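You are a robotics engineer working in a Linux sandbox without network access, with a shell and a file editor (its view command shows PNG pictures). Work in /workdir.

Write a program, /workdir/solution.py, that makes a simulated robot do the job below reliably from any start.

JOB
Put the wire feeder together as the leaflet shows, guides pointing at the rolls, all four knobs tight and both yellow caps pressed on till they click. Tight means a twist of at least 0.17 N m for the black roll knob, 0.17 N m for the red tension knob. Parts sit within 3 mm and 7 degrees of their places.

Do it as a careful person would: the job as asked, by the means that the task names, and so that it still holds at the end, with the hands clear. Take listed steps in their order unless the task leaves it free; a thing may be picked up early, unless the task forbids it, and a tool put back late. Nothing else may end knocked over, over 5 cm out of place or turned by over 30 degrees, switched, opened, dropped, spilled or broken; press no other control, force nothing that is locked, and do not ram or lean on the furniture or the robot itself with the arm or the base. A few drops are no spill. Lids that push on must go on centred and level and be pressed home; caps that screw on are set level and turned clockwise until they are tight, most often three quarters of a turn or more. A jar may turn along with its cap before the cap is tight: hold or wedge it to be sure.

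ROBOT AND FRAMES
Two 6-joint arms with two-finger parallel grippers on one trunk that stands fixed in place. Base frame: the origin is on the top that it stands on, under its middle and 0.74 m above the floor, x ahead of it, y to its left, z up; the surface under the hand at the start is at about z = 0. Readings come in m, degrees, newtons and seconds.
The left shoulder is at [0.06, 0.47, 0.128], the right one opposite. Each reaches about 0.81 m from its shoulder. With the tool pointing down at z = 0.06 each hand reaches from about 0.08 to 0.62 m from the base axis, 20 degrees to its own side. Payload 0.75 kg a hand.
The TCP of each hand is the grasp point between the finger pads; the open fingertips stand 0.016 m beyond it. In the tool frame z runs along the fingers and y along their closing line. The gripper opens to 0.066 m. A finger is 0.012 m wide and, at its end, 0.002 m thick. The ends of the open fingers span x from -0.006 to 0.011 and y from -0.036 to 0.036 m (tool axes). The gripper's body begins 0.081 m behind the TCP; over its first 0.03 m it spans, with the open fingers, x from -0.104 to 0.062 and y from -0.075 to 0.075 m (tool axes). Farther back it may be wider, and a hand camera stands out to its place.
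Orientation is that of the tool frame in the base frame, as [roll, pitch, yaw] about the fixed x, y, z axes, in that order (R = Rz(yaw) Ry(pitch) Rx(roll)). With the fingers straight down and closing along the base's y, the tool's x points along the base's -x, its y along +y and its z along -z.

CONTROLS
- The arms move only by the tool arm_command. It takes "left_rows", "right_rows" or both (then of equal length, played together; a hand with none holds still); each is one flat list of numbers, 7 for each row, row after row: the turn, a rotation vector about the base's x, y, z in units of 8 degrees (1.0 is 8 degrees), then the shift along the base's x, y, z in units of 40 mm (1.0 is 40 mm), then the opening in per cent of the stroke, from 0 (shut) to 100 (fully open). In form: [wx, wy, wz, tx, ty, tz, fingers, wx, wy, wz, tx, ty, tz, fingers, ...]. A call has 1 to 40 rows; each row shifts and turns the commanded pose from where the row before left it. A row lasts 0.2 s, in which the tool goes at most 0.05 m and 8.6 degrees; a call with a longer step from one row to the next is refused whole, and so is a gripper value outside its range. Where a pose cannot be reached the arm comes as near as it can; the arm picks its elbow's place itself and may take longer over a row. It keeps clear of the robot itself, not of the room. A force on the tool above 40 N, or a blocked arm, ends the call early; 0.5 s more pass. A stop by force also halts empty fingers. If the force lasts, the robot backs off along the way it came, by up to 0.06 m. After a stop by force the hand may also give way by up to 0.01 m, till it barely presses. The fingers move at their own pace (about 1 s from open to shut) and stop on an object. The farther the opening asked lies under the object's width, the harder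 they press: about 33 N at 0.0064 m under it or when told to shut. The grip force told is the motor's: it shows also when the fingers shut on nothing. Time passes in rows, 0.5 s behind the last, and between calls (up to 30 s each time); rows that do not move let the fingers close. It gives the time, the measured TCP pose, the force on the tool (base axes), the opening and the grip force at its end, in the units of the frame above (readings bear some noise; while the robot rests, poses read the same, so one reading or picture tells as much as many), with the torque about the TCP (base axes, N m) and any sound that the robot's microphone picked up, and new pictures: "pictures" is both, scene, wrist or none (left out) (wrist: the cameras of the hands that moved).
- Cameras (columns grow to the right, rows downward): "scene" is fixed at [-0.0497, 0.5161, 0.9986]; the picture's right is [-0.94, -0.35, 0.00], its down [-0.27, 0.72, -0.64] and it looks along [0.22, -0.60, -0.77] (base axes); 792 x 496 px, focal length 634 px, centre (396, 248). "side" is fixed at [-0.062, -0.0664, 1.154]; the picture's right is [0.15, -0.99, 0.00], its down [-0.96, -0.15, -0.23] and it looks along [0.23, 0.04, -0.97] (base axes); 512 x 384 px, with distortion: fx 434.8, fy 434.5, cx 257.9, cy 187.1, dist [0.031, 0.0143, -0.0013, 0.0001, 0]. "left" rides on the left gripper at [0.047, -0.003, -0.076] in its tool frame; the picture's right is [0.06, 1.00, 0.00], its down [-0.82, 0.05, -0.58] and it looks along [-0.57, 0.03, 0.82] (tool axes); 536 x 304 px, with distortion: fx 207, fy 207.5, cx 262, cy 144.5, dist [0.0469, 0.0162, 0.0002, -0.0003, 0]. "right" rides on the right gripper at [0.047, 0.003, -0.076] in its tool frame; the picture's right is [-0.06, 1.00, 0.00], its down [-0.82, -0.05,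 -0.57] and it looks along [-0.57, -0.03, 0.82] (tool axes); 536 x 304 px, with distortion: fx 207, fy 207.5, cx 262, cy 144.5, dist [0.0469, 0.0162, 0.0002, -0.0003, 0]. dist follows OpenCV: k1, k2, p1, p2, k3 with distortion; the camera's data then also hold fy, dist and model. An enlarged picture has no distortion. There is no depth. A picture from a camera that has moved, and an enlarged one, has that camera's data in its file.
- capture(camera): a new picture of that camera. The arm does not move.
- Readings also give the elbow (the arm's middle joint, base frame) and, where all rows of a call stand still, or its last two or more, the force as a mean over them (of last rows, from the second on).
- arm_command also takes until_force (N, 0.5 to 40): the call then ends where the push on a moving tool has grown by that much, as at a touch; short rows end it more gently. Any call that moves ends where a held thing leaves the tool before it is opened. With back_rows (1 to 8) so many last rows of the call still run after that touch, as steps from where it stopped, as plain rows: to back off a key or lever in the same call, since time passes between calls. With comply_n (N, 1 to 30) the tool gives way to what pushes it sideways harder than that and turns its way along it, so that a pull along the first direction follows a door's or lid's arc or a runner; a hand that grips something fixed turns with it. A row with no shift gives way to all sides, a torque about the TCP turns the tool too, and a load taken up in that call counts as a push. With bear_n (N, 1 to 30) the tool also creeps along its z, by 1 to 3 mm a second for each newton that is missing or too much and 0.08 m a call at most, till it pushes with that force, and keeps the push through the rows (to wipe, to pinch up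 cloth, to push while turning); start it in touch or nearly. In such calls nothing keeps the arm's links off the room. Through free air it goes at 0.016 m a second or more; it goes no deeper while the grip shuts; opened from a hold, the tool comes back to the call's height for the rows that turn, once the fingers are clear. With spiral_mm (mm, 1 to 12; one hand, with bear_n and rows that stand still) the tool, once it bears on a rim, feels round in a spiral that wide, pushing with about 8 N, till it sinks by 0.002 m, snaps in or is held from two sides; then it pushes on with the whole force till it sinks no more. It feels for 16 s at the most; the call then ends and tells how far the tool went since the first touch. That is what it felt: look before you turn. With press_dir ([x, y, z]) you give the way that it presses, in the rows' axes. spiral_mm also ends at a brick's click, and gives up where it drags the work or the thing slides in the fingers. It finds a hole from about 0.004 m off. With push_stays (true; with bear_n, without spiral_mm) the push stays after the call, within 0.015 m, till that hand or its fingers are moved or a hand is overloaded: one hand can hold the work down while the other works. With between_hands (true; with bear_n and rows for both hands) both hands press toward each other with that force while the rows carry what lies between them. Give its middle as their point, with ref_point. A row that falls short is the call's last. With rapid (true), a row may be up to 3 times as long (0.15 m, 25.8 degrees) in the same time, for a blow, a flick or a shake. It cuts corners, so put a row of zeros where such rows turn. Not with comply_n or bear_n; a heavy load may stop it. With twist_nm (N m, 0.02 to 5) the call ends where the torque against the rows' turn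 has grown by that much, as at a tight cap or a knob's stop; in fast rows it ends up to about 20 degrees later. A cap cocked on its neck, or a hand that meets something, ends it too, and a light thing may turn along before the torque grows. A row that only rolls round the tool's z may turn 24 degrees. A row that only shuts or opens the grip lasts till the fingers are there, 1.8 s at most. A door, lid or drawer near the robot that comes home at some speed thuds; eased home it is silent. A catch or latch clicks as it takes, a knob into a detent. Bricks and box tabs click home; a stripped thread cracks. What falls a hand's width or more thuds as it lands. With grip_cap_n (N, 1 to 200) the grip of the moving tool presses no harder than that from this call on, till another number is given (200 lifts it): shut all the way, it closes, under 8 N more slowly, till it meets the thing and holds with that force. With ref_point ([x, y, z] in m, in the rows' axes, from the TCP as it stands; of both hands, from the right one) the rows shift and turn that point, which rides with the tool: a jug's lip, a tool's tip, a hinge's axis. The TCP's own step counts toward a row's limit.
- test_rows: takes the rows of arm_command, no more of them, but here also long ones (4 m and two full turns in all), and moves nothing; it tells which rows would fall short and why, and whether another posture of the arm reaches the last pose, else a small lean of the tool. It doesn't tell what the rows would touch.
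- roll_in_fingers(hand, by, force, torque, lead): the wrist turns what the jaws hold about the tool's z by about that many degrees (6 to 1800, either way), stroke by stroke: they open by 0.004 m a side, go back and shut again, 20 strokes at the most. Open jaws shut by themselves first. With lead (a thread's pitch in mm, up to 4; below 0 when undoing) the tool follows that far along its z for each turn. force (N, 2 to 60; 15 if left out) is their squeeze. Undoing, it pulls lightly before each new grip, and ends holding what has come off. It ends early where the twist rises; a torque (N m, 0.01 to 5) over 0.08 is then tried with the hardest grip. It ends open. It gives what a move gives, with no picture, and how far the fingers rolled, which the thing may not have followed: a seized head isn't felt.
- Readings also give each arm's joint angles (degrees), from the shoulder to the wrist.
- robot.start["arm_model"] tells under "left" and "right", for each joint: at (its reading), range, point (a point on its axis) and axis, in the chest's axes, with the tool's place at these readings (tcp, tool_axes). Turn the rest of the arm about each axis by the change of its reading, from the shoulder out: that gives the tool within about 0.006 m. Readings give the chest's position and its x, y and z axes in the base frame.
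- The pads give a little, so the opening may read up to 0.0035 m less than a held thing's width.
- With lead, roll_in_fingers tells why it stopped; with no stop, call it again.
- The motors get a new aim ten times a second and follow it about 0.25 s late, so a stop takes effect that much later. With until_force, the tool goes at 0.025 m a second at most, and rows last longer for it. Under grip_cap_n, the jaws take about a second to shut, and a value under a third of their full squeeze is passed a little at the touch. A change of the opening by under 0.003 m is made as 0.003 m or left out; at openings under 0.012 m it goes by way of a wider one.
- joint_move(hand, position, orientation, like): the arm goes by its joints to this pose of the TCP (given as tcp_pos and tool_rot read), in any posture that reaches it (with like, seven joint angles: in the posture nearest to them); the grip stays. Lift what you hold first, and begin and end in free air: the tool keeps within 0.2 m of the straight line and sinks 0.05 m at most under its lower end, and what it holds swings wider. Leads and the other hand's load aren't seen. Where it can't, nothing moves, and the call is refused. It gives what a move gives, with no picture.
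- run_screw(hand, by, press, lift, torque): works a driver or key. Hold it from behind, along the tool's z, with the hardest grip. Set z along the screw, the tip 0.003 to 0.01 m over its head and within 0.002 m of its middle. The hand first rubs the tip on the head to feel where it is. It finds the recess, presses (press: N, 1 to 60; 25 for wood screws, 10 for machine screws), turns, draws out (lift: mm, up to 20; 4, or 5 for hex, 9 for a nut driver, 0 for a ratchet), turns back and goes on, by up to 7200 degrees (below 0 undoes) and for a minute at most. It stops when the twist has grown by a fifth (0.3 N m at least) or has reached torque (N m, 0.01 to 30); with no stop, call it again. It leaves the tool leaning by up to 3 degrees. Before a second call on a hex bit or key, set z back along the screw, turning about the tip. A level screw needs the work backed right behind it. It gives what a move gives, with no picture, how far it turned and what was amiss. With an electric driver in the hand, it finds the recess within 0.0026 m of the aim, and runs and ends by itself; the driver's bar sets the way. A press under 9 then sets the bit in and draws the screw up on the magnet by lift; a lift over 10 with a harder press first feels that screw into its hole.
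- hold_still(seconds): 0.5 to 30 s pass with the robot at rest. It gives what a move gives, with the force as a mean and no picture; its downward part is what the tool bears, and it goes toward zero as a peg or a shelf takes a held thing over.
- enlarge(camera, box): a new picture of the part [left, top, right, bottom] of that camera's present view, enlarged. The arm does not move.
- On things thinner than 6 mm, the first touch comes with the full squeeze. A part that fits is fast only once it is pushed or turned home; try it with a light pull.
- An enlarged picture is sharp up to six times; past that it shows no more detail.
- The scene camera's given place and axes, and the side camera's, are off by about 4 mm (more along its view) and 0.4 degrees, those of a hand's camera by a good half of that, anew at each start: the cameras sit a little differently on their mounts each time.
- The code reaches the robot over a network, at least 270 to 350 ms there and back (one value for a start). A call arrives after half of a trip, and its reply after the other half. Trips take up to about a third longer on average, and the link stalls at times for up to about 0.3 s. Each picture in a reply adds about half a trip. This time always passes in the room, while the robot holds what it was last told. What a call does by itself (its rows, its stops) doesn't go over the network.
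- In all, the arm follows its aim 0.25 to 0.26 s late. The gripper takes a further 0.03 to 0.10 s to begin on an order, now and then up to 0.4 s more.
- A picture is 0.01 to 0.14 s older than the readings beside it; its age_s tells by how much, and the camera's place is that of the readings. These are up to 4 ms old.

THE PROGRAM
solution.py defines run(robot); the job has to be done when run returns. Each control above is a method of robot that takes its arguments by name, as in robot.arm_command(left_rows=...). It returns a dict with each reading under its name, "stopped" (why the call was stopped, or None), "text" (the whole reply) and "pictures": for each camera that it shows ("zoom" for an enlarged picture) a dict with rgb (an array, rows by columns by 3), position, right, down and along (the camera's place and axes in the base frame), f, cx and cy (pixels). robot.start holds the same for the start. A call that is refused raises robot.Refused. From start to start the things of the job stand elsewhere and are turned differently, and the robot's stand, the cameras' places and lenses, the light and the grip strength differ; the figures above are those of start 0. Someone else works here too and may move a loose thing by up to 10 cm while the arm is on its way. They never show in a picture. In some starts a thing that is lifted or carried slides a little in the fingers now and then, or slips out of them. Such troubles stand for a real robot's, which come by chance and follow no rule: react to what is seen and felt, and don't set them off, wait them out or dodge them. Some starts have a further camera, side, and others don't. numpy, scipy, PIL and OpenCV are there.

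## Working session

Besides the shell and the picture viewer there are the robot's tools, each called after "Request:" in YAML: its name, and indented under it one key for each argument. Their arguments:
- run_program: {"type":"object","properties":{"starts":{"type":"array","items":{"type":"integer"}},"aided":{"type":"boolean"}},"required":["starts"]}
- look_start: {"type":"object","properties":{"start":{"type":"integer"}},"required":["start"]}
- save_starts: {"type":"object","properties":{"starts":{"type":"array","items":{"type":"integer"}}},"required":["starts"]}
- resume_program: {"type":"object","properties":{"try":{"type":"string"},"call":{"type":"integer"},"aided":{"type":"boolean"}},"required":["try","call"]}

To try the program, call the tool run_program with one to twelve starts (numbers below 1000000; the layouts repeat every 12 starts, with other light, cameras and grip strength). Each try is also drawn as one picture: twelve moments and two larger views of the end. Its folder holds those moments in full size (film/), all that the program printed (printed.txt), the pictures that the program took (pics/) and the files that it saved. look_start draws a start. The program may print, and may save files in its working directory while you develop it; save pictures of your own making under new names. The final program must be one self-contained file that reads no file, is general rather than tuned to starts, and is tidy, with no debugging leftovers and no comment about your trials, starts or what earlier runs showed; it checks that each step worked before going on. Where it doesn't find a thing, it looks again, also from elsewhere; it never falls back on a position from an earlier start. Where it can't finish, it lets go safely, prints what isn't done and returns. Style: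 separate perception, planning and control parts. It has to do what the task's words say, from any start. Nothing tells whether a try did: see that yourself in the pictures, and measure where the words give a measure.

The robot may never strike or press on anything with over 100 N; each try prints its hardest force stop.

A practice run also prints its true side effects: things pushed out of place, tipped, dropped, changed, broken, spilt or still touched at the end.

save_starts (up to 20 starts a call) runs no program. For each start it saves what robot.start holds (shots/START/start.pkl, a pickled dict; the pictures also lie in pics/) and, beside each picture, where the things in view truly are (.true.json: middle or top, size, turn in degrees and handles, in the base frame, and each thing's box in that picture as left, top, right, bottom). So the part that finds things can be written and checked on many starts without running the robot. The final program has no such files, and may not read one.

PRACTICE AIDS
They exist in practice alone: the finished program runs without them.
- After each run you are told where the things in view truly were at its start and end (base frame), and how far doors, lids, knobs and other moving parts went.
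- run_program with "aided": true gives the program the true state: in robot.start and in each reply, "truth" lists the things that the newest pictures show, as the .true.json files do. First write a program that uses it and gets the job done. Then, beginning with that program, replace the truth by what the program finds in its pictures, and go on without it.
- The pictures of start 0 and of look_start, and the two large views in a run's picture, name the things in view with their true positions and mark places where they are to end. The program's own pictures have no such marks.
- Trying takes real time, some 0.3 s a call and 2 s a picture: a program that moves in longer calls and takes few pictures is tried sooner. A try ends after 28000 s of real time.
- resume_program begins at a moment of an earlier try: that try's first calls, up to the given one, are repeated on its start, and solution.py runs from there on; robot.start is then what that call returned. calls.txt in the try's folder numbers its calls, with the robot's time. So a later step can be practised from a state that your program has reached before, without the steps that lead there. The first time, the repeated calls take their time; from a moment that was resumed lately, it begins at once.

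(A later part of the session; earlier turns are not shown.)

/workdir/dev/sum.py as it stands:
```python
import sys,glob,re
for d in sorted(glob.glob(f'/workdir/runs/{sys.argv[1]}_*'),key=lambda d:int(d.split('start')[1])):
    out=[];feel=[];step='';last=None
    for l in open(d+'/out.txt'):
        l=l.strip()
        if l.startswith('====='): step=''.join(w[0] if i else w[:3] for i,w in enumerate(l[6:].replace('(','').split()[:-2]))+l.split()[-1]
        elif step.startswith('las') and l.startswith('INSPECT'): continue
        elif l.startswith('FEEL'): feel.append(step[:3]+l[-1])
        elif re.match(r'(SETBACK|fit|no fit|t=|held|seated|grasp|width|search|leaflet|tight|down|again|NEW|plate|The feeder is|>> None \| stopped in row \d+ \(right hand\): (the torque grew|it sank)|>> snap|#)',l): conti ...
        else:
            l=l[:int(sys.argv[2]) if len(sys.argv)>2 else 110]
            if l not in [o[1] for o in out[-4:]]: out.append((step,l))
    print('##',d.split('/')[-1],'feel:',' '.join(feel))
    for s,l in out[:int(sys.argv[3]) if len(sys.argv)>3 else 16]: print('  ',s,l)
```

Request:
run_program:
  starts: [42,54,66,78,56,68,27,35,36,37,38,41]
  aided: true

```text
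start 42: the program ran to its end; ended at 1200 s after 592 calls; force stops 0; side effects: none; picture: runs/018_start42/film.png
truly, at the start (base frame, m): blue wire guide middle [0.097, 0.046, 0.015], turned -63.0 degrees; white wire guide middle [0.302, -0.039, 0.015], turned -152.0 degrees; brass wire guide middle [0.403, -0.025, 0.015], turned -63.0 degrees; drive roll middle [0.216, 0.126, 0.007], turned -82.0 degrees; pressure arm middle [0.125, -0.235, 0.012], turned 173.0 degrees; drive roll middle [0.281, 0.125, 0.007], turned -60.0 degrees; pressure arm middle [0.023, -0.323, 0.012], turned -37.0 degrees; black roll knob middle [0.326, 0.022, 0.009], turned -124.0 degrees; red tension knob middle [0.369, -0.368, 0.016], turned -34.0 degrees; yellow pivot cap middle [0.253, -0.483, 0.008], turned 53.0 degrees; black roll knob middle [0.394, 0.118, 0.009], turned -75.0 degrees; red tension knob middle [0.268, -0.426, 0.016], turned -30.0 degrees; yellow pivot cap middle [0.295, -0.376, 0.008], turned -135.0 degrees; brass retaining cap middle [0.31, 0.49, 0.016], turned -90.0 degrees; leaflet middle [0.559, 0.34, 0.133], turned -90.0 degrees; copper nozzle middle [0.22, 0.49, 0.023], turned -90.0 degrees
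truly, at the end (base frame, m): blue wire guide middle [0.27, -0.08, 0.042], turned -90.0 degrees; white wire guide middle [0.27, -0.17, 0.042], turned -90.0 degrees; brass wire guide middle [0.27, -0.262, 0.042], turned 90.0 degrees; drive roll middle [0.25, -0.125, 0.048], turned -180.0 degrees; pressure arm middle [0.3, -0.125, 0.047], turned -91.0 degrees; drive roll middle [0.25, -0.215, 0.048], turned 90.0 degrees; pressure arm middle [0.3, -0.215, 0.047], turned -89.0 degrees; black roll knob middle [0.25, -0.125, 0.064], turned -151.0 degrees; red tension knob middle [0.316, -0.099, 0.069], turned -18.0 degrees; yellow pivot cap middle [0.316, -0.189, 0.061], turned 115.0 degrees; black roll knob middle [0.25, -0.215, 0.064], turned 132.0 degrees; red tension knob middle [0.316, -0.241, 0.069], turned -20.0 degrees; yellow pivot cap middle [0.316, -0.151, 0.061], turned -120.0 degrees; brass retaining cap middle [0.31, 0.49, 0.016], turned -90.0 degrees; copper nozzle middle [0.22, 0.49, 0.023], turned -90.0 degrees; new electrode middle [0.335, 0.25, 0.022], turned -90.0 degrees
real time 1291 cpu 72 calls 593

start 54: the program ran to its end; ended at 1157 s after 561 calls; force stops 0; side effects: none; picture: runs/018_start54/film.png
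truly, at the start (base frame, m): blue wire guide middle [0.097, 0.046, 0.015], turned -63.0 degrees; white wire guide middle [0.302, -0.039, 0.015], turned -152.0 degrees; brass wire guide middle [0.403, -0.025, 0.015], turned -63.0 degrees; drive roll middle [0.216, 0.126, 0.007], turned -82.0 degrees; pressure arm middle [0.125, -0.235, 0.012], turned 173.0 degrees; drive roll middle [0.281, 0.125, 0.007], turned -60.0 degrees; pressure arm middle [0.023, -0.323, 0.012], turned -37.0 degrees; black roll knob middle [0.326, 0.022, 0.009], turned -124.0 degrees; red tension knob middle [0.369, -0.368, 0.016], turned -34.0 degrees; yellow pivot cap middle [0.253, -0.483, 0.008], turned 53.0 degrees; black roll knob middle [0.394, 0.118, 0.009], turned -75.0 degrees; red tension knob middle [0.268, -0.426, 0.016], turned -30.0 degrees; yellow pivot cap middle [0.295, -0.376, 0.008], turned -135.0 degrees; brass retaining cap middle [0.31, 0.49, 0.016], turned -90.0 degrees; leaflet middle [0.559, 0.34, 0.133], turned -90.0 degrees; copper nozzle middle [0.22, 0.49, 0.023], turned -90.0 degrees
truly, at the end (base frame, m): blue wire guide middle [0.27, -0.08, 0.042], turned -90.0 degrees; white wire guide middle [0.27, -0.17, 0.042], turned -90.0 degrees; brass wire guide middle [0.27, -0.262, 0.042], turned 90.0 degrees; drive roll middle [0.25, -0.125, 0.048], turned -90.0 degrees; pressure arm middle [0.299, -0.125, 0.047], turned -90.0 degrees; drive roll middle [0.25, -0.215, 0.048], turned -179.0 degrees; pressure arm middle [0.299, -0.215, 0.047], turned -90.0 degrees; black roll knob middle [0.25, -0.125, 0.064], turned -140.0 degrees; red tension knob middle [0.316, -0.099, 0.069], turned -82.0 degrees; yellow pivot cap middle [0.316, -0.151, 0.061], turned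 113.0 degrees; black roll knob middle [0.25, -0.215, 0.064], turned 177.0 degrees; red tension knob middle [0.316, -0.241, 0.069], turned -44.0 degrees; yellow pivot cap middle [0.316, -0.189, 0.061], turned -90.0 degrees; brass retaining cap middle [0.31, 0.49, 0.016], turned -90.0 degrees; copper nozzle middle [0.22, 0.49, 0.023], turned -90.0 degrees; new electrode middle [0.335, 0.25, 0.022], turned -90.0 degrees
real time 1265 cpu 69 calls 562

start 66: the program ran to its end; ended at 1140 s after 544 calls; force stops 0; side effects: none; picture: runs/018_start66/film.png
truly, at the start (base frame, m): blue wire guide middle [0.097, 0.046, 0.015], turned -63.0 degrees; white wire guide middle [0.302, -0.039, 0.015], turned -152.0 degrees; brass wire guide middle [0.403, -0.025, 0.015], turned -63.0 degrees; drive roll middle [0.216, 0.126, 0.007], turned -82.0 degrees; pressure arm middle [0.125, -0.235, 0.012], turned 173.0 degrees; drive roll middle [0.281, 0.125, 0.007], turned -60.0 degrees; pressure arm middle [0.023, -0.323, 0.012], turned -37.0 degrees; black roll knob middle [0.326, 0.022, 0.009], turned -124.0 degrees; red tension knob middle [0.369, -0.368, 0.016], turned -34.0 degrees; yellow pivot cap middle [0.253, -0.483, 0.008], turned 53.0 degrees; black roll knob middle [0.394, 0.118, 0.009], turned -75.0 degrees; red tension knob middle [0.268, -0.426, 0.016], turned -30.0 degrees; yellow pivot cap middle [0.295, -0.376, 0.008], turned -135.0 degrees; brass retaining cap middle [0.31, 0.49, 0.016], turned -90.0 degrees; copper nozzle middle [0.22, 0.49, 0.023], turned -90.0 degrees; leaflet middle [0.559, 0.34, 0.133], turned -90.0 degrees
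truly, at the end (base frame, m): blue wire guide middle [0.27, -0.08, 0.042], turned -90.0 degrees; white wire guide middle [0.27, -0.17, 0.042], turned -90.0 degrees; brass wire guide middle [0.27, -0.261, 0.042], turned 90.0 degrees; drive roll middle [0.25, -0.125, 0.048], turned -177.0 degrees; pressure arm middle [0.299, -0.125, 0.047], turned -89.0 degrees; drive roll middle [0.25, -0.215, 0.048], turned -89.0 degrees; pressure arm middle [0.299, -0.216, 0.047], turned -90.0 degrees; black roll knob middle [0.25, -0.125, 0.064], turned -140.0 degrees; red tension knob middle [0.316, -0.099, 0.069], turned -24.0 degrees; yellow pivot cap middle [0.316, -0.151, 0.061], turned 112.0 degrees; black roll knob middle [0.25, -0.215, 0.064], turned 171.0 degrees; red tension knob middle [0.316, -0.241, 0.069], turned -16.0 degrees; yellow pivot cap middle [0.316, -0.189, 0.061], turned -114.0 degrees; brass retaining cap middle [0.31, 0.49, 0.016], turned -90.0 degrees; copper nozzle middle [0.22, 0.49, 0.023], turned -90.0 degrees; new electrode middle [0.335, 0.25, 0.022], turned -90.0 degrees
real time 1234 cpu 68 calls 545

start 78: the program ran to its end; ended at 1196 s after 616 calls; force stops 0; side effects: none; picture: runs/018_start78/film.png
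truly, at the start (base frame, m): blue wire guide middle [0.097, 0.046, 0.015], turned -63.0 degrees; white wire guide middle [0.302, -0.039, 0.015], turned -152.0 degrees; brass wire guide middle [0.403, -0.025, 0.015], turned -63.0 degrees; drive roll middle [0.216, 0.126, 0.007], turned -82.0 degrees; pressure arm middle [0.125, -0.235, 0.012], turned 173.0 degrees; drive roll middle [0.281, 0.125, 0.007], turned -60.0 degrees; pressure arm middle [0.023, -0.323, 0.012], turned -37.0 degrees; black roll knob middle [0.326, 0.022, 0.009], turned -124.0 degrees; red tension knob middle [0.369, -0.368, 0.016], turned -34.0 degrees; yellow pivot cap middle [0.253, -0.483, 0.008], turned 53.0 degrees; black roll knob middle [0.394, 0.118, 0.009], turned -75.0 degrees; red tension knob middle [0.268, -0.426, 0.016], turned -30.0 degrees; yellow pivot cap middle [0.295, -0.376, 0.008], turned -135.0 degrees; brass retaining cap middle [0.31, 0.49, 0.016], turned -90.0 degrees; leaflet middle [0.559, 0.34, 0.133], turned -90.0 degrees; copper nozzle middle [0.22, 0.49, 0.023], turned -90.0 degrees
truly, at the end (base frame, m): blue wire guide middle [0.27, -0.08, 0.042], turned -89.0 degrees; white wire guide middle [0.27, -0.17, 0.042], turned -90.0 degrees; brass wire guide middle [0.27, -0.262, 0.042], turned 90.0 degrees; drive roll middle [0.25, -0.125, 0.048], turned -90.0 degrees; pressure arm middle [0.299, -0.125, 0.047], turned -90.0 degrees; drive roll middle [0.25, -0.215, 0.048], turned -179.0 degrees; pressure arm middle [0.299, -0.216, 0.047], turned -90.0 degrees; black roll knob middle [0.25, -0.125, 0.064], turned -144.0 degrees; red tension knob middle [0.316, -0.099, 0.069], turned -22.0 degrees; yellow pivot cap middle [0.316, -0.151, 0.061], turned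 112.0 degrees; black roll knob middle [0.25, -0.215, 0.064], turned -177.0 degrees; red tension knob middle [0.316, -0.241, 0.069], turned -60.0 degrees; yellow pivot cap middle [0.316, -0.189, 0.061], turned -106.0 degrees; brass retaining cap middle [0.31, 0.49, 0.016], turned -90.0 degrees; copper nozzle middle [0.22, 0.49, 0.023], turned -90.0 degrees; new electrode middle [0.335, 0.25, 0.022], turned -90.0 degrees
real time 1335 cpu 73 calls 617

start 56: the program ran to its end; ended at 1266 s after 605 calls; force stops 0; side effects: none; picture: runs/018_start56/film.png
truly, at the start (base frame, m): blue wire guide middle [0.191, -0.056, 0.015], turned 88.0 degrees; white wire guide middle [0.252, -0.014, 0.015], turned 139.0 degrees; brass wire guide middle [0.316, 0.071, 0.015], turned 80.0 degrees; drive roll middle [0.204, 0.073, 0.007], turned -92.0 degrees; pressure arm middle [0.171, -0.146, 0.012], turned 77.0 degrees; drive roll middle [0.374, 0.094, 0.007], turned 25.0 degrees; pressure arm middle [0.207, -0.371, 0.012], turned -102.0 degrees; black roll knob middle [0.378, -0.093, 0.009], turned -113.0 degrees; red tension knob middle [0.279, -0.379, 0.016], turned -138.0 degrees; yellow pivot cap middle [0.274, -0.481, 0.008], turned 123.0 degrees; black roll knob middle [0.475, 0.087, 0.009], turned 18.0 degrees; red tension knob middle [0.362, -0.336, 0.016], turned 109.0 degrees; yellow pivot cap middle [0.34, -0.467, 0.008], turned 100.0 degrees; brass retaining cap middle [0.31, 0.49, 0.016], turned -90.0 degrees; copper nozzle middle [0.22, 0.49, 0.023], turned -90.0 degrees; leaflet middle [0.559, 0.34, 0.133], turned -90.0 degrees
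truly, at the end (base frame, m): blue wire guide middle [0.27, -0.08, 0.042], turned -90.0 degrees; white wire guide middle [0.27, -0.17, 0.042], turned 90.0 degrees; brass wire guide middle [0.27, -0.262, 0.042], turned 90.0 degrees; drive roll middle [0.25, -0.125, 0.048], turned -90.0 degrees; pressure arm middle [0.299, -0.126, 0.047], turned -89.0 degrees; drive roll middle [0.25, -0.215, 0.048], turned 88.0 degrees; pressure arm middle [0.3, -0.215, 0.047], turned -90.0 degrees; black roll knob middle [0.25, -0.125, 0.064], turned -97.0 degrees; red tension knob middle [0.316, -0.099, 0.069], turned -123.0 degrees; yellow pivot cap middle [0.316, -0.189, 0.061], turned 167.0 degrees; black roll knob middle [0.25, -0.215, 0.064], turned -40.0 degrees; red tension knob middle [0.316, -0.241, 0.069], turned 96.0 degrees; yellow pivot cap middle [0.316, -0.151, 0.061], turned 147.0 degrees; brass retaining cap middle [0.31, 0.49, 0.016], turned -90.0 degrees; copper nozzle middle [0.22, 0.49, 0.023], turned -90.0 degrees; new electrode middle [0.335, 0.25, 0.022], turned -90.0 degrees
real time 1415 cpu 84 calls 606

start 68: the program ran to its end; ended at 1150 s after 557 calls; force stops 0; side effects: none; picture: runs/018_start68/film.png
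truly, at the start (base frame, m): blue wire guide middle [0.191, -0.056, 0.015], turned 88.0 degrees; white wire guide middle [0.252, -0.014, 0.015], turned 139.0 degrees; brass wire guide middle [0.315, 0.071, 0.015], turned 80.0 degrees; drive roll middle [0.204, 0.073, 0.007], turned -92.0 degrees; pressure arm middle [0.171, -0.146, 0.012], turned 77.0 degrees; drive roll middle [0.374, 0.094, 0.007], turned 25.0 degrees; pressure arm middle [0.208, -0.371, 0.012], turned -102.0 degrees; black roll knob middle [0.378, -0.092, 0.009], turned -113.0 degrees; red tension knob middle [0.279, -0.379, 0.016], turned -138.0 degrees; yellow pivot cap middle [0.274, -0.481, 0.008], turned 123.0 degrees; black roll knob middle [0.475, 0.087, 0.009], turned 18.0 degrees; red tension knob middle [0.362, -0.336, 0.016], turned 109.0 degrees; yellow pivot cap middle [0.34, -0.467, 0.008], turned 100.0 degrees; brass retaining cap middle [0.31, 0.49, 0.016], turned -90.0 degrees; leaflet middle [0.559, 0.34, 0.133], turned -90.0 degrees; copper nozzle middle [0.22, 0.49, 0.023], turned -90.0 degrees
truly, at the end (base frame, m): blue wire guide middle [0.27, -0.08, 0.042], turned -90.0 degrees; white wire guide middle [0.27, -0.17, 0.042], turned 90.0 degrees; brass wire guide middle [0.27, -0.261, 0.042], turned 90.0 degrees; drive roll middle [0.25, -0.125, 0.048], turned -89.0 degrees; pressure arm middle [0.299, -0.124, 0.047], turned -91.0 degrees; drive roll middle [0.25, -0.215, 0.048], turned 90.0 degrees; pressure arm middle [0.3, -0.215, 0.047], turned -90.0 degrees; black roll knob middle [0.25, -0.125, 0.064], turned -116.0 degrees; red tension knob middle [0.316, -0.099, 0.069], turned -145.0 degrees; yellow pivot cap middle [0.316, -0.189, 0.061], turned 168.0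 degrees; black roll knob middle [0.25, -0.215, 0.064], turned -97.0 degrees; red tension knob middle [0.316, -0.241, 0.069], turned 95.0 degrees; yellow pivot cap middle [0.316, -0.151, 0.061], turned 149.0 degrees; brass retaining cap middle [0.31, 0.49, 0.016], turned -90.0 degrees; leaflet middle [0.559, 0.34, 0.133], turned -90.0 degrees; new electrode middle [0.335, 0.25, 0.022], turned -90.0 degrees
real time 1254 cpu 84 calls 558

start 27: the program ran to its end; ended at 1054 s after 512 calls; force stops 0; side effects: none; picture: runs/018_start27/film.png
truly, at the start (base frame, m): blue wire guide middle [0.15, -0.065, 0.015], turned 15.0 degrees; white wire guide middle [0.251, 0.048, 0.015], turned -100.0 degrees; brass wire guide middle [0.369, 0.003, 0.015], turned -121.0 degrees; drive roll middle [0.102, 0.084, 0.007], turned 4.0 degrees; pressure arm middle [0.246, -0.41, 0.012], turned -176.0 degrees; drive roll middle [0.194, 0.096, 0.007], turned 62.0 degrees; pressure arm middle [0.438, -0.095, 0.012], turned 12.0 degrees; black roll knob middle [0.329, 0.067, 0.009], turned -37.0 degrees; red tension knob middle [0.089, -0.243, 0.016], turned 155.0 degrees; yellow pivot cap middle [0.483, -0.301, 0.008], turned -74.0 degrees; black roll knob middle [0.447, 0.082, 0.009], turned 11.0 degrees; red tension knob middle [0.432, -0.286, 0.016], turned 38.0 degrees; yellow pivot cap middle [0.341, -0.334, 0.008], turned 131.0 degrees; burnt electrode middle [0.335, 0.2, 0.022], turned -90.0 degrees; scrap tray middle [0.23, 0.22, 0.013], turned -90.0 degrees; new electrode middle [0.335, 0.25, 0.022], turned -90.0 degrees
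truly, at the end (base frame, m): blue wire guide middle [0.27, -0.08, 0.042], turned -90.0 degrees; white wire guide middle [0.27, -0.17, 0.042], turned -90.0 degrees; brass wire guide middle [0.27, -0.262, 0.042], turned 90.0 degrees; drive roll middle [0.25, -0.215, 0.048], turned -89.0 degrees; pressure arm middle [0.299, -0.124, 0.047], turned -90.0 degrees; drive roll middle [0.25, -0.125, 0.048], turned 0.0 degrees; pressure arm middle [0.3, -0.215, 0.047], turned -90.0 degrees; black roll knob middle [0.25, -0.125, 0.064], turned -71.0 degrees; red tension knob middle [0.316, -0.099, 0.069], turned 92.0 degrees; yellow pivot cap middle [0.316, -0.151, 0.061], turned -59.0 degrees; black roll knob middle [0.25, -0.215, 0.064], turned -110.0 degrees; red tension knob middle [0.316, -0.241, 0.069], turned 15.0 degrees; yellow pivot cap middle [0.316, -0.189, 0.061], turned 132.0 degrees; brass retaining cap middle [0.31, 0.49, 0.016], turned -90.0 degrees; new electrode middle [0.335, 0.25, 0.022], turned -90.0 degrees; leaflet middle [0.559, 0.34, 0.133], turned -90.0 degrees
real time 1141 cpu 59 calls 513

start 35: the program ran to its end; ended at 1054 s after 523 calls; force stops 0; side effects: none; picture: runs/018_start35/film.png
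truly, at the start (base frame, m): blue wire guide middle [0.127, 0.114, 0.015], turned 32.0 degrees; white wire guide middle [0.324, -0.017, 0.015], turned -129.0 degrees; brass wire guide middle [0.291, 0.051, 0.015], turned -115.0 degrees; drive roll middle [0.135, -0.014, 0.007], turned -123.0 degrees; pressure arm middle [0.159, -0.126, 0.012], turned -163.0 degrees; drive roll middle [0.24, 0.123, 0.007], turned -112.0 degrees; pressure arm middle [0.11, -0.344, 0.012], turned -71.0 degrees; black roll knob middle [0.424, -0.144, 0.009], turned 161.0 degrees; red tension knob middle [0.15, -0.237, 0.016], turned -164.0 degrees; yellow pivot cap middle [0.381, -0.339, 0.008], turned 122.0 degrees; black roll knob middle [0.311, 0.112, 0.009], turned -95.0 degrees; red tension knob middle [0.214, -0.42, 0.016], turned 122.0 degrees; yellow pivot cap middle [0.301, -0.439, 0.008], turned -50.0 degrees; brass retaining cap middle [0.31, 0.49, 0.016], turned -90.0 degrees; copper nozzle middle [0.22, 0.49, 0.023], turned -90.0 degrees; leaflet middle [0.559, 0.34, 0.133], turned -90.0 degrees
truly, at the end (base frame, m): blue wire guide middle [0.27, -0.08, 0.042], turned -90.0 degrees; white wire guide middle [0.27, -0.17, 0.042], turned -90.0 degrees; brass wire guide middle [0.27, -0.261, 0.042], turned 90.0 degrees; drive roll middle [0.25, -0.125, 0.048], turned -179.0 degrees; pressure arm middle [0.299, -0.215, 0.047], turned -90.0 degrees; drive roll middle [0.25, -0.215, 0.048], turned -90.0 degrees; pressure arm middle [0.3, -0.124, 0.047], turned -91.0 degrees; black roll knob middle [0.25, -0.125, 0.064], turned 177.0 degrees; red tension knob middle [0.316, -0.099, 0.069], turned 165.0 degrees; yellow pivot cap middle [0.316, -0.189, 0.061], turned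 166.0 degrees; black roll knob middle [0.25, -0.215, 0.064], turned -156.0 degrees; red tension knob middle [0.316, -0.241, 0.069], turned 96.0 degrees; yellow pivot cap middle [0.316, -0.151, 0.061], turned -9.0 degrees; brass retaining cap middle [0.31, 0.49, 0.016], turned -90.0 degrees; copper nozzle middle [0.22, 0.49, 0.023], turned -90.0 degrees; new electrode middle [0.335, 0.25, 0.022], turned -90.0 degrees
real time 1206 cpu 54 calls 524

start 36: the program ran to its end; ended at 992 s after 489 calls; force stops 0; side effects: none; picture: runs/018_start36/film.png
truly, at the start (base frame, m): blue wire guide middle [0.105, -0.026, 0.015], turned 4.0 degrees; white wire guide middle [0.278, -0.018, 0.015], turned -138.0 degrees; brass wire guide middle [0.373, -0.097, 0.015], turned -128.0 degrees; drive roll middle [0.108, 0.111, 0.007], turned -129.0 degrees; pressure arm middle [0.25, -0.394, 0.012], turned -123.0 degrees; drive roll middle [0.276, 0.113, 0.007], turned 174.0 degrees; pressure arm middle [0.111, -0.181, 0.012], turned -45.0 degrees; black roll knob middle [0.4, -0.007, 0.009], turned -164.0 degrees; red tension knob middle [0.169, -0.375, 0.016], turned -176.0 degrees; yellow pivot cap middle [0.257, -0.491, 0.008], turned -100.0 degrees; black roll knob middle [0.296, 0.062, 0.009], turned -92.0 degrees; red tension knob middle [0.34, -0.372, 0.016], turned -142.0 degrees; yellow pivot cap middle [0.396, -0.406, 0.008], turned -100.0 degrees; brass retaining cap middle [0.31, 0.49, 0.016], turned -90.0 degrees; leaflet middle [0.559, 0.34, 0.133], turned -90.0 degrees; copper nozzle middle [0.22, 0.49, 0.023], turned -90.0 degrees
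truly, at the end (base frame, m): blue wire guide middle [0.27, -0.08, 0.042], turned -90.0 degrees; white wire guide middle [0.27, -0.17, 0.042], turned -90.0 degrees; brass wire guide middle [0.27, -0.261, 0.042], turned 90.0 degrees; drive roll middle [0.25, -0.125, 0.048], turned 179.0 degrees; pressure arm middle [0.299, -0.215, 0.047], turned -90.0 degrees; drive roll middle [0.25, -0.215, 0.048], turned 180.0 degrees; pressure arm middle [0.3, -0.124, 0.047], turned -90.0 degrees; black roll knob middle [0.25, -0.215, 0.064], turned 123.0 degrees; red tension knob middle [0.316, -0.241, 0.069], turned 147.0 degrees; yellow pivot cap middle [0.316, -0.151, 0.061], turned -56.0 degrees; black roll knob middle [0.25, -0.125, 0.064], turned -109.0 degrees; red tension knob middle [0.316, -0.099, 0.069], turned -148.0 degrees; yellow pivot cap middle [0.316, -0.189, 0.061], turned -57.0 degrees; brass retaining cap middle [0.31, 0.49, 0.016], turned -90.0 degrees; copper nozzle middle [0.22, 0.49, 0.023], turned -90.0 degrees; new electrode middle [0.335, 0.25, 0.022], turned -90.0 degrees
real time 1068 cpu 49 calls 490

start 37: the program ran to its end; ended at 1061 s after 520 calls; force stops 0; side effects: none; picture: runs/018_start37/film.png
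truly, at the start (base frame, m): blue wire guide middle [0.08, -0.061, 0.015], turned 1.0 degrees; white wire guide middle [0.309, 0.022, 0.015], turned -101.0 degrees; brass wire guide middle [0.347, 0.017, 0.015], turned -88.0 degrees; drive roll middle [0.157, -0.014, 0.007], turned -99.0 degrees; pressure arm middle [0.132, -0.308, 0.012], turned -6.0 degrees; drive roll middle [0.239, 0.11, 0.007], turned 79.0 degrees; pressure arm middle [0.438, -0.312, 0.012], turned 144.0 degrees; black roll knob middle [0.388, -0.065, 0.009], turned 113.0 degrees; red tension knob middle [0.034, -0.335, 0.016], turned -101.0 degrees; yellow pivot cap middle [0.323, -0.344, 0.008], turned 55.0 degrees; black roll knob middle [0.461, -0.014, 0.009], turned 34.0 degrees; red tension knob middle [0.198, -0.469, 0.016], turned -54.0 degrees; yellow pivot cap middle [0.314, -0.46, 0.008], turned 92.0 degrees; leaflet middle [0.559, 0.34, 0.133], turned -90.0 degrees; new electrode middle [0.335, 0.25, 0.022], turned -90.0 degrees; burnt electrode middle [0.335, 0.2, 0.022], turned -90.0 degrees
truly, at the end (base frame, m): blue wire guide middle [0.27, -0.08, 0.042], turned -90.0 degrees; white wire guide middle [0.27, -0.17, 0.042], turned -90.0 degrees; brass wire guide middle [0.27, -0.261, 0.042], turned 90.0 degrees; drive roll middle [0.25, -0.125, 0.048], turned 179.0 degrees; pressure arm middle [0.3, -0.216, 0.047], turned -90.0 degrees; drive roll middle [0.25, -0.215, 0.048], turned 90.0 degrees; pressure arm middle [0.3, -0.125, 0.047], turned -90.0 degrees; black roll knob middle [0.25, -0.125, 0.064], turned 81.0 degrees; red tension knob middle [0.316, -0.099, 0.069], turned -173.0 degrees; yellow pivot cap middle [0.316, -0.189, 0.061], turned 56.0 degrees; black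 roll knob middle [0.25, -0.215, 0.064], turned 13.0 degrees; red tension knob middle [0.316, -0.241, 0.069], turned -44.0 degrees; yellow pivot cap middle [0.316, -0.151, 0.061], turned 137.0 degrees; new electrode middle [0.335, 0.25, 0.022], turned -90.0 degrees; leaflet middle [0.559, 0.34, 0.133], turned -90.0 degrees; burnt electrode middle [0.335, 0.2, 0.022], turned -90.0 degrees
real time 1188 cpu 54 calls 521

start 38: the program ran to its end; ended at 1194 s after 572 calls; force stops 0; side effects: none; picture: runs/018_start38/film.png
truly, at the start (base frame, m): blue wire guide middle [0.284, 0.108, 0.015], turned 100.0 degrees; white wire guide middle [0.202, -0.001, 0.015], turned -63.0 degrees; brass wire guide middle [0.42, -0.095, 0.015], turned 76.0 degrees; drive roll middle [0.202, 0.096, 0.007], turned 178.0 degrees; pressure arm middle [0.135, -0.327, 0.012], turned 43.0 degrees; drive roll middle [0.387, 0.076, 0.007], turned -79.0 degrees; pressure arm middle [0.417, -0.344, 0.012], turned 122.0 degrees; black roll knob middle [0.381, 0.004, 0.009], turned -61.0 degrees; red tension knob middle [0.269, -0.353, 0.016], turned 16.0 degrees; yellow pivot cap middle [0.333, -0.423, 0.008], turned 135.0 degrees; black roll knob middle [0.416, 0.18, 0.009], turned -52.0 degrees; red tension knob middle [0.247, -0.423, 0.016], turned -77.0 degrees; yellow pivot cap middle [0.45, -0.428, 0.008], turned 27.0 degrees; brass retaining cap middle [0.31, 0.49, 0.016], turned -90.0 degrees; leaflet middle [0.559, 0.34, 0.133], turned -90.0 degrees; copper nozzle middle [0.22, 0.49, 0.023], turned -90.0 degrees
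truly, at the end (base frame, m): blue wire guide middle [0.27, -0.08, 0.042], turned -90.0 degrees; white wire guide middle [0.27, -0.17, 0.042], turned -90.0 degrees; brass wire guide middle [0.27, -0.261, 0.042], turned 90.0 degrees; drive roll middle [0.25, -0.125, 0.048], turned -180.0 degrees; pressure arm middle [0.299, -0.215, 0.047], turned -90.0 degrees; drive roll middle [0.25, -0.215, 0.048], turned 0.0 degrees; pressure arm middle [0.299, -0.124, 0.047], turned -91.0 degrees; black roll knob middle [0.25, -0.125, 0.064], turned -126.0 degrees; red tension knob middle [0.316, -0.099, 0.069], turned 13.0 degrees; yellow pivot cap middle [0.316, -0.189, 0.061], turned 179.0 degrees; black roll knob middle [0.25, -0.215, 0.064], turned 142.0 degrees; red tension knob middle [0.316, -0.241, 0.069], turned -78.0 degrees; yellow pivot cap middle [0.316, -0.151, 0.061], turned 71.0 degrees; brass retaining cap middle [0.31, 0.49, 0.016], turned -90.0 degrees; copper nozzle middle [0.22, 0.49, 0.023], turned -90.0 degrees; new electrode middle [0.335, 0.25, 0.022], turned -90.0 degrees
real time 1311 cpu 63 calls 573

start 41: the program ran to its end; ended at 1152 s after 569 calls; force stops 0; side effects: none; picture: runs/018_start41/film.png
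truly, at the start (base frame, m): blue wire guide middle [0.186, -0.079, 0.015], turned -115.0 degrees; white wire guide middle [0.128, -0.081, 0.015], turned 116.0 degrees; brass wire guide middle [0.389, -0.079, 0.015], turned -95.0 degrees; drive roll middle [0.14, 0.123, 0.007], turned 25.0 degrees; pressure arm middle [0.22, -0.383, 0.012], turned -163.0 degrees; drive roll middle [0.365, 0.003, 0.007], turned -96.0 degrees; pressure arm middle [0.027, -0.278, 0.012], turned -105.0 degrees; black roll knob middle [0.305, 0.014, 0.009], turned -78.0 degrees; red tension knob middle [0.203, -0.483, 0.016], turned 169.0 degrees; yellow pivot cap middle [0.357, -0.34, 0.008], turned -30.0 degrees; black roll knob middle [0.421, 0.102, 0.009], turned 3.0 degrees; red tension knob middle [0.253, -0.479, 0.016], turned 18.0 degrees; yellow pivot cap middle [0.312, -0.335, 0.008], turned -179.0 degrees; brass retaining cap middle [0.31, 0.49, 0.016], turned -90.0 degrees; leaflet middle [0.559, 0.34, 0.133], turned -90.0 degrees; copper nozzle middle [0.22, 0.49, 0.023], turned -90.0 degrees
truly, at the end (base frame, m): blue wire guide middle [0.27, -0.08, 0.042], turned -90.0 degrees; white wire guide middle [0.27, -0.17, 0.042], turned 90.0 degrees; brass wire guide middle [0.27, -0.261, 0.042], turned 90.0 degrees; drive roll middle [0.25, -0.125, 0.048], turned 3.0 degrees; pressure arm middle [0.3, -0.215, 0.047], turned -90.0 degrees; drive roll middle [0.25, -0.215, 0.048], turned 0.0 degrees; pressure arm middle [0.299, -0.124, 0.047], turned -91.0 degrees; black roll knob middle [0.25, -0.125, 0.064], turned -110.0 degrees; red tension knob middle [0.316, -0.241, 0.069], turned -159.0 degrees; yellow pivot cap middle [0.316, -0.189, 0.061], turned 1.0 degrees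; black roll knob middle [0.25, -0.215, 0.064], turned -70.0 degrees; red tension knob middle [0.316, -0.099, 0.069], turned 11.0 degrees; yellow pivot cap middle [0.316, -0.151, 0.061], turned -163.0 degrees; brass retaining cap middle [0.31, 0.49, 0.016], turned -90.0 degrees; copper nozzle middle [0.22, 0.49, 0.023], turned -90.0 degrees; new electrode middle [0.335, 0.25, 0.022], turned -90.0 degrees
real time 1301 cpu 67 calls 570
```

```bash
cd /workdir; python3 dev/sum.py 018 110 22; for d in runs/018_*; do echo $d $(tail -1 $d/out.txt) $(grep -c "   tight" $d/out.txt) $(grep -c ">> snap" $d/out.txt); done; cat runs/018_start42/printed.txt; ls runs/018_start42
```

```text
## 018_start27 feel: bra0 pre0
   blarkos206 set down at [195.  20.   0.] 0.0
   preaos304 FORGET pressure arm [438.9 -89.6  11.5]
   preaos304 GONE
## 018_start35 feel: pre0
   blarkos184 set down at [195.  20.   0.] 0.0
   redtkos405 not tight [0.16, 0.17, 0.22, 0.31, 0.28, 0.31, 0.2, 0.25, 0.28, 0.33, 0.23, 0.22, 0.18, 0.18, 0.16, 0.22, 0.28
## 018_start36 feel: blu0
   whigm34 ASIDE [0. 9. 0.]
   bragos53 set down at [180.   22.6   0. ] 0.0
   bragos53 FORGET pressure arm [221.8 190.8  11.5]
## 018_start37 feel: blu0 dri0 bla0
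   blugis20 INSPECT blue guide (inlet side)
   blarkos200 set down at [195.  20.   0.] 0.0
   redtkos438 INSPECT brass guide (outlet side)
## 018_start38 feel: whi0 pre0 pre1 pre2
   blugis21 set down at [ 135.  -148.9    0. ] 0.0
   driros125 set down at [ 105.  -160.    -0.3] 0.0
   blarkos244 set down at [195.  20.   0.] 0.0
## 018_start41 feel: whi0 dri0
   blugis20 set down at [  75. -171.    0.] 0.0
   blugis20 FORGET drive roll [237.2 213.6   6.8]
   blarkos209 set down at [180.  20.   0.] 0.0
   blarkos209 INSPECT white guide (middle)
   blarkos209 UNSEAT white guide (middle) (np.float64(0.8590686678191434), 0.8325878074092914)
   preais317 FORGET pressure arm [  14.3 -274.7   11.5]
   preais317 GONE
   redtkos485 INSPECT brass guide (outlet side)
## 018_start42 feel: bra0 pre0
    FORGET black roll knob [ 259.5 -225.3   44. ]
   whigm36 ASIDE [4.5 7.8 0. ]
   whigm36 set down at [195.  20.   0.] 0.0
   driros113 set down at [195.   20.   -0.3] 0.0
   preaos323 set down at [   8.4 -250.4    0. ] 0.0
   yelcos378 INSPECT yellow cap (outlet side)
   redtkis400 FORGET red tension knob [ 274.1 -428.    16. ]
   redtkis400 GONE
   redtkos482 set down at [ 330. -385.    0.] 0.0
## 018_start54 feel: dri0 dri1
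    FORGET black roll knob [214.7 123.5   9. ]
   whigm37 ROUTE TIGHT [-2, -3, -1, 0]
   whigm37 ASIDE [4.5 7.8 0. ]
   whigm37 set down at [195.  20.   0.] 0.0
   driros118 set down at [195.   20.   -0.3] 0.0
   preaos330 set down at [   8.4 -250.4    0. ] 0.0
   yelcis366 INSPECT yellow cap (inlet side)
## 018_start56 feel: pre0 pre1 pre2
   blugis19 set down at [ 120.  -253.9    0. ] 0.0
   whigm54 ASIDE [0. 9. 0.]
   driros111 set down at [ 120.  -235.    -0.3] 0.0
   blarkos222 NO GRASP [460.6 100.7   9. ] 0.0 18.377464764082063
   blarkos222 HELP [460.6 100.7   9. ] call 222
   blarkos222 ROUTE TIGHT [-8, -4, -7, -8, -9, -5, -2]
   blarkos222 set down at [195.  20.   0.] 0.0
   blarkos222 not tight [0.27, 0.25, 0.25, 0.18, 0.19, 0.1, 0.06, 0.05]
   preaos363 set down at [  38.4 -235.4    0. ] 0.0
## 018_start66 feel: blu0 dri0 pre0
    FORGET yellow cap [420.3 -24.4   8. ]
   whigm39 ASIDE [4.5 7.8 0. ]
   whigm39 set down at [195.  20.   0.] 0.0
   driros112 set down at [195.   20.   -0.3] 0.0
   preaos335 set down at [   8.4 -250.4    0. ] 0.0
   redtkos471 INSPECT brass guide (outlet side)
## 018_start68 feel: whi0 dri0
   blugis19 set down at [  90.  -238.9    0. ] 0.0
   driros114 set down at [180.   20.   -0.3] 0.0
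   blarkos219 NO GRASP [460.5 100.2   9. ] 0.0 14.742175129253884
   blarkos219 HELP [460.5 100.2   9. ] call 219
   blarkos219 set down at [195.  20.   0.] 0.0
## 018_start78 feel: 
   whigm39 ROUTE TIGHT [-2, -3, -1, -1]
   whigm39 ASIDE [4.5 7.8 0. ]
   whigm39 set down at [195.  20.   0.] 0.0
   driros113 set down at [195.   20.   -0.3] 0.0
   preaos353 set down at [   8.4 -250.4    0. ] 0.0
   redtkos510 FORGET red tension knob [ 274.2 -428.1   16. ]
   redtkos510 GONE
runs/018_start27 The feeder is assembled. 4 2
runs/018_start35 The feeder is assembled. 4 2
runs/018_start36 The feeder is assembled. 4 2
runs/018_start37 The feeder is assembled. 4 2
runs/018_start38 The feeder is assembled. 4 2
runs/018_start41 The feeder is assembled. 4 2
runs/018_start42 The feeder is assembled. 4 2
runs/018_start54 The feeder is assembled. 4 2
runs/018_start56 The feeder is assembled. 4 2
runs/018_start66 The feeder is assembled. 4 2
runs/018_start68 The feeder is assembled. 4 2
runs/018_start78 The feeder is assembled. 4 2
real time 1291 cpu 72 calls 593
calls.txt
film
film.png
log.pkl
out.txt
pics
printed.txt
solution.py
views.pkl
```

View /workdir/runs/018_start42/film.png

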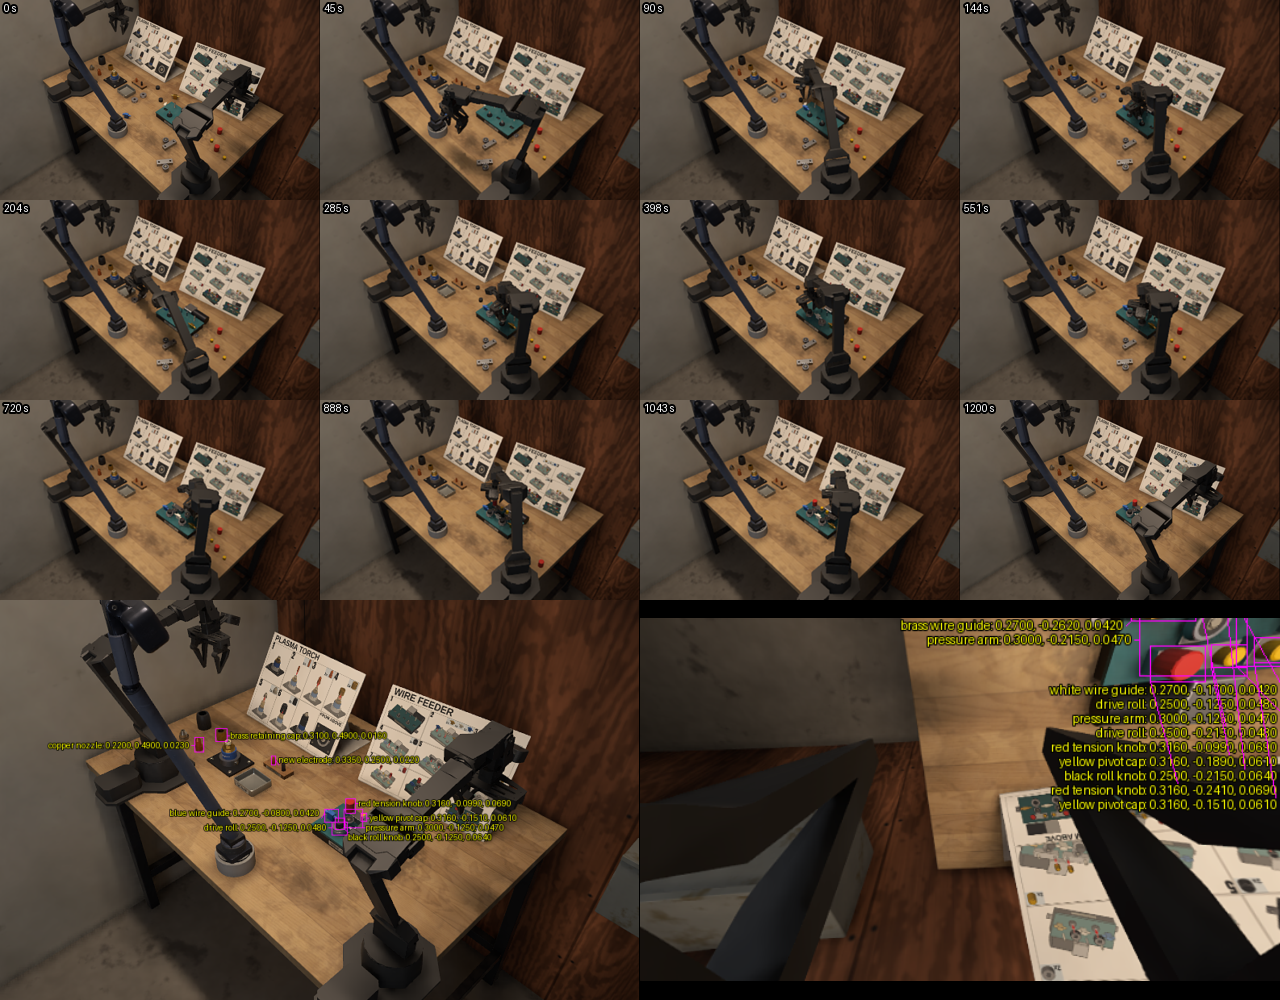

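```bash
cd /workdir; grep -n -B12 -A32 "UNSEAT" runs/018_start41/out.txt | grep -v " fit \|again" | cut -c1-150; grep -n "seated white" runs/018_start41/out.txt | cut -c1-140
```

```text
321-   t=602.9 miss [ 0.2  0.3 -0.2] [-0.9  0.1 -0.3] F [ 1.   0.8 -2.9]
323-   seated black roll knob (outlet side) | 0.6 196 [ 0.2 -0.4 -0. ] [-0.1  0.1  0.4] 0.95 0.94
324-   seated white guide (middle) | 0.84 170 [-11.2   6.9  -0.3] [0.  1.3 1.7] 1.0 0.8
325-  INSPECT white guide (middle)
327-   seated white guide (middle) | 0.8 148 [-11.1   7.1  -0.6] [-0.9  0.5  1.8] 1.0 0.76
329-   seated white guide (middle) | 0.77 182 [-10.1   5.4   0.6] [1.2 0.7 1.6] 1.0 0.88
332-   seated white guide (middle) | 0.83 141 [-9.6  6.1 -0.8] [-0.3  0.3  2. ] 1.0 0.86
333:  UNSEAT white guide (middle) (np.float64(0.8590686678191434), 0.8325878074092914)
334-===== white guide (middle) call 299
337-  grasp [ 259.8 -154.3   58.2] lean 0 q [ 58.1   6.5 107.4  -5.   63.8 -32.3] open 24.0 cost 3.17
338-   t=627.8 miss [ 0.  -0.2  0.2] [ 0.5 -1.1  0.7] F [-0.7  0.   1.6]
339-   t=630.0 miss [-0.1  0.   0.2] [ 1.  -0.  -0.3] F [-0.2  0.5  2.3]
340-   width 12.8 32.8
341-   t=633.4 miss [ 0.2 -0.1 -0.2] [3.8 1.8 0.9] F [ 0.6  1.1 -3.2]
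343-   held 0.68 179 [-0.6 10.8 -0.2] [ 5.5  0.1 -0.2]
345-   held 0.67 180 [-0.2  0.1 -0.1] [ 0.1  0.1 -0.1]
346-   t=638.3 miss [-0.1 -0.2  0.1] [0.1 0.  0.4] F [-0.6  1.3  1.7]
347-   t=640.1 miss [0.5 0.4 0.2] [-0.5 -0.9  0.4] F [ 0.2 -0.1  2.1]
348-   t=640.1 off seat [-0.7 -0.7 11.3] tilt 0.6 F [ 0.2 -0.1  2.1]
349-   t=642.6 off seat [ 0.7  1.1 -0.5] tilt 0.8 F [-2.8 -2.2 13.5]
350-   t=642.6 off seat [ 0.7  1.1 -0.5] tilt 0.8 F [-2.8 -2.2 13.5]
352-   held 0.71 180 [-0.3 -0.   0.1] [-0.2  0.1  0.3]
353-   t=642.6 off seat [ 0.2  1.4 -0.7] tilt 0.9 F [-2.8 -2.2 13.5]
354-   t=647.9 miss [-1.2  0.5 -0.1] [-0.3 -0.6 -3.7] F [ 0.2  0.5 -3.2]
356-   seated white guide (middle) | 0.77 168 [-0.1 -0.7  0.2] [ 0.5  0.4 -0.3] 0.99 0.81
357-   seated blue guide (inlet side) | 0.74 160 [-0.4  0.2 -0. ] [ 0.3 -0.2  0.1] 0.9 0.83
358-===== pressure arm (inlet side) call 317
361-   FORGET pressure arm [  14.3 -274.7   11.5]
362-  GONE
363-  search ['pressure arm']
365-  search ['pressure arm']
123:   seated white guide (middle) | 0.76 165 [ 0.1  0.8 -0.6] [-0.4  0.4 -1. ] 1.0 0.89
180:   seated white guide (middle) | 0.82 132 [-0.8  0.6 -0.8] [-0.1 -0.4 -0.6] 1.0 0.8
209:   seated white guide (middle) | 0.81 130 [ 0.5  0.5 -0.4] [-0.2  0.2  0.3] 0.98 0.7
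324:   seated white guide (middle) | 0.84 170 [-11.2   6.9  -0.3] [0.  1.3 1.7] 1.0 0.8
327:   seated white guide (middle) | 0.8 148 [-11.1   7.1  -0.6] [-0.9  0.5  1.8] 1.0 0.76
329:   seated white guide (middle) | 0.77 182 [-10.1   5.4   0.6] [1.2 0.7 1.6] 1.0 0.88
332:   seated white guide (middle) | 0.83 141 [-9.6  6.1 -0.8] [-0.3  0.3  2. ] 1.0 0.86
356:   seated white guide (middle) | 0.77 168 [-0.1 -0.7  0.2] [ 0.5  0.4 -0.3] 0.99 0.81
420:   seated white guide (middle) | 0.72 176 [ 0.1 -0.   0.4] [0.3 0.6 0. ] 0.95 0.69
447:   seated white guide (middle) | 0.69 126 [ 0.1  0.6 -0. ] [-1.2  0.7 -1. ] 0.87 0.58
475:   seated white guide (middle) | 0.66 181 [ 0.2  0.6 -0.2] [-0.8  0.6 -0.7] 0.97 0.59
589:   seated white guide (middle) | 0.66 180 [-0.5  0.6 -0. ] [-1.1  0.6 -0.8] 0.97 0.61
```

```bash
cd /workdir; grep -B9 -A6 "not tight" runs/018_start35/out.txt | grep "stroke\|tight" | cut -c1-170; echo;  grep -B14 -A14 "not tight" runs/018_start56/out.txt | grep "stroke\|tight" | cut -c1-170; grep -h "   tight" runs/018_*/out.txt | cut -c1-120 | sort | awk '{print}' | head -60
```

```text
   t=923.0 stroke 161 0.03 0.0239 3.4
   t=937.0 stroke 163 -0.05 0.0239 0.1
   t=949.3 stroke 161 0.06 0.0243 0.0
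   t=961.9 stroke 138 -0.06 0.0239 0.1
   not tight [0.16, 0.17, 0.22, 0.31, 0.28, 0.31, 0.2, 0.25, 0.28, 0.33, 0.23, 0.22, 0.18, 0.18, 0.16, 0.22, 0.28, 0.27, 0.3, 0.21]
   t=1003.1 stroke -78 -0.23 0.0239 -0.2
   tight 8 [0.21, 0.18, 0.12, 0.2, 0.21, 0.38, 0.21, 0.2, 0.19, 0.3, 0.34]

   t=640.3 stroke 162 0.02 0.0227 7.9
   t=654.9 stroke 162 0.02 0.0227 3.8
   t=671.2 stroke 161 0.03 0.0227 4.4
   t=684.2 stroke 148 -0.12 0.0238 0.7
   not tight [0.27, 0.25, 0.25, 0.18, 0.19, 0.1, 0.06, 0.05]
   t=709.0 stroke -157 -0.16 0.023 -1.0
   tight 8 [0.36, 0.46]
   tight 7 [-0.01, 0.1, 0.19, 0.34, 0.35]
   tight 7 [-0.03, 0.11, 0.2, 0.3, 0.39]
   tight 7 [0.01, 0.17, 0.14, 0.21, 0.31, 0.35]
   tight 7 [0.04, 0.14, 0.19, 0.24, 0.33, 0.39]
   tight 7 [0.05, 0.09, 0.12, 0.25, 0.26, 0.28, 0.36, 0.34]
   tight 7 [0.08, 0.13, 0.2, 0.26, 0.22, 0.35, 0.39]
   tight 7 [0.08, 0.2, 0.24, 0.24, 0.3, 0.21, 0.21, 0.2, 0.29, 0.16, 0.16, 0.16, 0.38, 0.21, 0.43, 0.49]
   tight 7 [0.09, 0.11, 0.17, 0.2, 0.33, 0.26, 0.26, 0.35, 0.31]
   tight 7 [0.11, 0.12, 0.14, 0.18, 0.17, 0.2, 0.3, 0.28, 0.35, 0.42]
   tight 7 [0.11, 0.22, 0.28, 0.28, 0.28, 0.38, 0.44]
   tight 7 [0.13, 0.17, 0.17, 0.24, 0.3, 0.37]
   tight 7 [0.14, 0.16, 0.2, 0.27, 0.25, 0.26, 0.32, 0.4]
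   tight 7 [0.16, 0.21, 0.19, 0.27, 0.35, 0.35]
   tight 7 [0.16, 0.25, 0.36, 0.39]
   tight 7 [0.18, 0.19, 0.26, 0.2, 0.2, 0.27, 0.32, 0.41]
   tight 7 [0.18, 0.24, 0.26, 0.32, 0.41]
   tight 7 [0.18, 0.26, 0.25, 0.31, 0.4]
   tight 7 [0.18, 0.26, 0.33, 0.45]
   tight 7 [0.18, 0.29, 0.43, 0.41]
   tight 7 [0.19, 0.35, 0.4]
   tight 7 [0.22, 0.15, 0.13, 0.19, 0.32, 0.39]
   tight 7 [0.22, 0.33, 0.36]
   tight 7 [0.23, 0.22, 0.22, 0.3, 0.37]
   tight 7 [0.23, 0.26, 0.35, 0.38]
   tight 7 [0.24, 0.29, 0.35, 0.36]
   tight 7 [0.25, 0.18, 0.18, 0.18, 0.2, 0.26, 0.35, 0.41]
   tight 7 [0.25, 0.28, 0.27, 0.37, 0.33]
   tight 7 [0.26, 0.28, 0.38, 0.32]
   tight 7 [0.27, 0.02, 0.14, 0.2, 0.27, 0.38, 0.41]
   tight 7 [0.27, 0.28, 0.33, 0.2, 0.19, 0.28, 0.38, 0.17, 0.29, 0.21, 0.26, 0.3, 0.21, 0.38, 0.51]
   tight 7 [0.28, 0.3, 0.45]
   tight 7 [0.28, 0.33, 0.33]
   tight 7 [0.3, 0.34]
   tight 7 [0.3, 0.4]
   tight 7 [0.31, 0.4]
   tight 7 [0.33, 0.39]
   tight 7 [0.35, 0.35]
   tight 7 [0.36, 0.27, 0.26, 0.14, 0.16, 0.1, 0.05, 0.33, 0.38]
   tight 7 [0.36, 0.3]
   tight 7 [0.4, 0.46]
   tight 7 [0.43, 0.5]
   tight 7 [0.47, 0.44]
   tight 8 [0.13, 0.13, 0.25, 0.22, 0.32, 0.23, 0.01, 0.19, 0.16, 0.22, 0.25, 0.4, 0.43]
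   tight 8 [0.13, 0.18, 0.17, 0.21, 0.23, 0.29, 0.26, 0.32, 0.32, 0.27, 0.44, 0.58]
   tight 8 [0.18, 0.23, 0.23, 0.29, 0.35, 0.41]
   tight 8 [0.21, 0.18, 0.12, 0.2, 0.21, 0.38, 0.21, 0.2, 0.19, 0.3, 0.34]
   tight 8 [0.26, 0.17, 0.22, 0.27, 0.26, 0.24, 0.09, 0.13, 0.23, 0.14, 0.2, 0.21, 0.24, 0.28, 0.12, 0.39, 0.32]
   tight 8 [0.36, 0.46]
```

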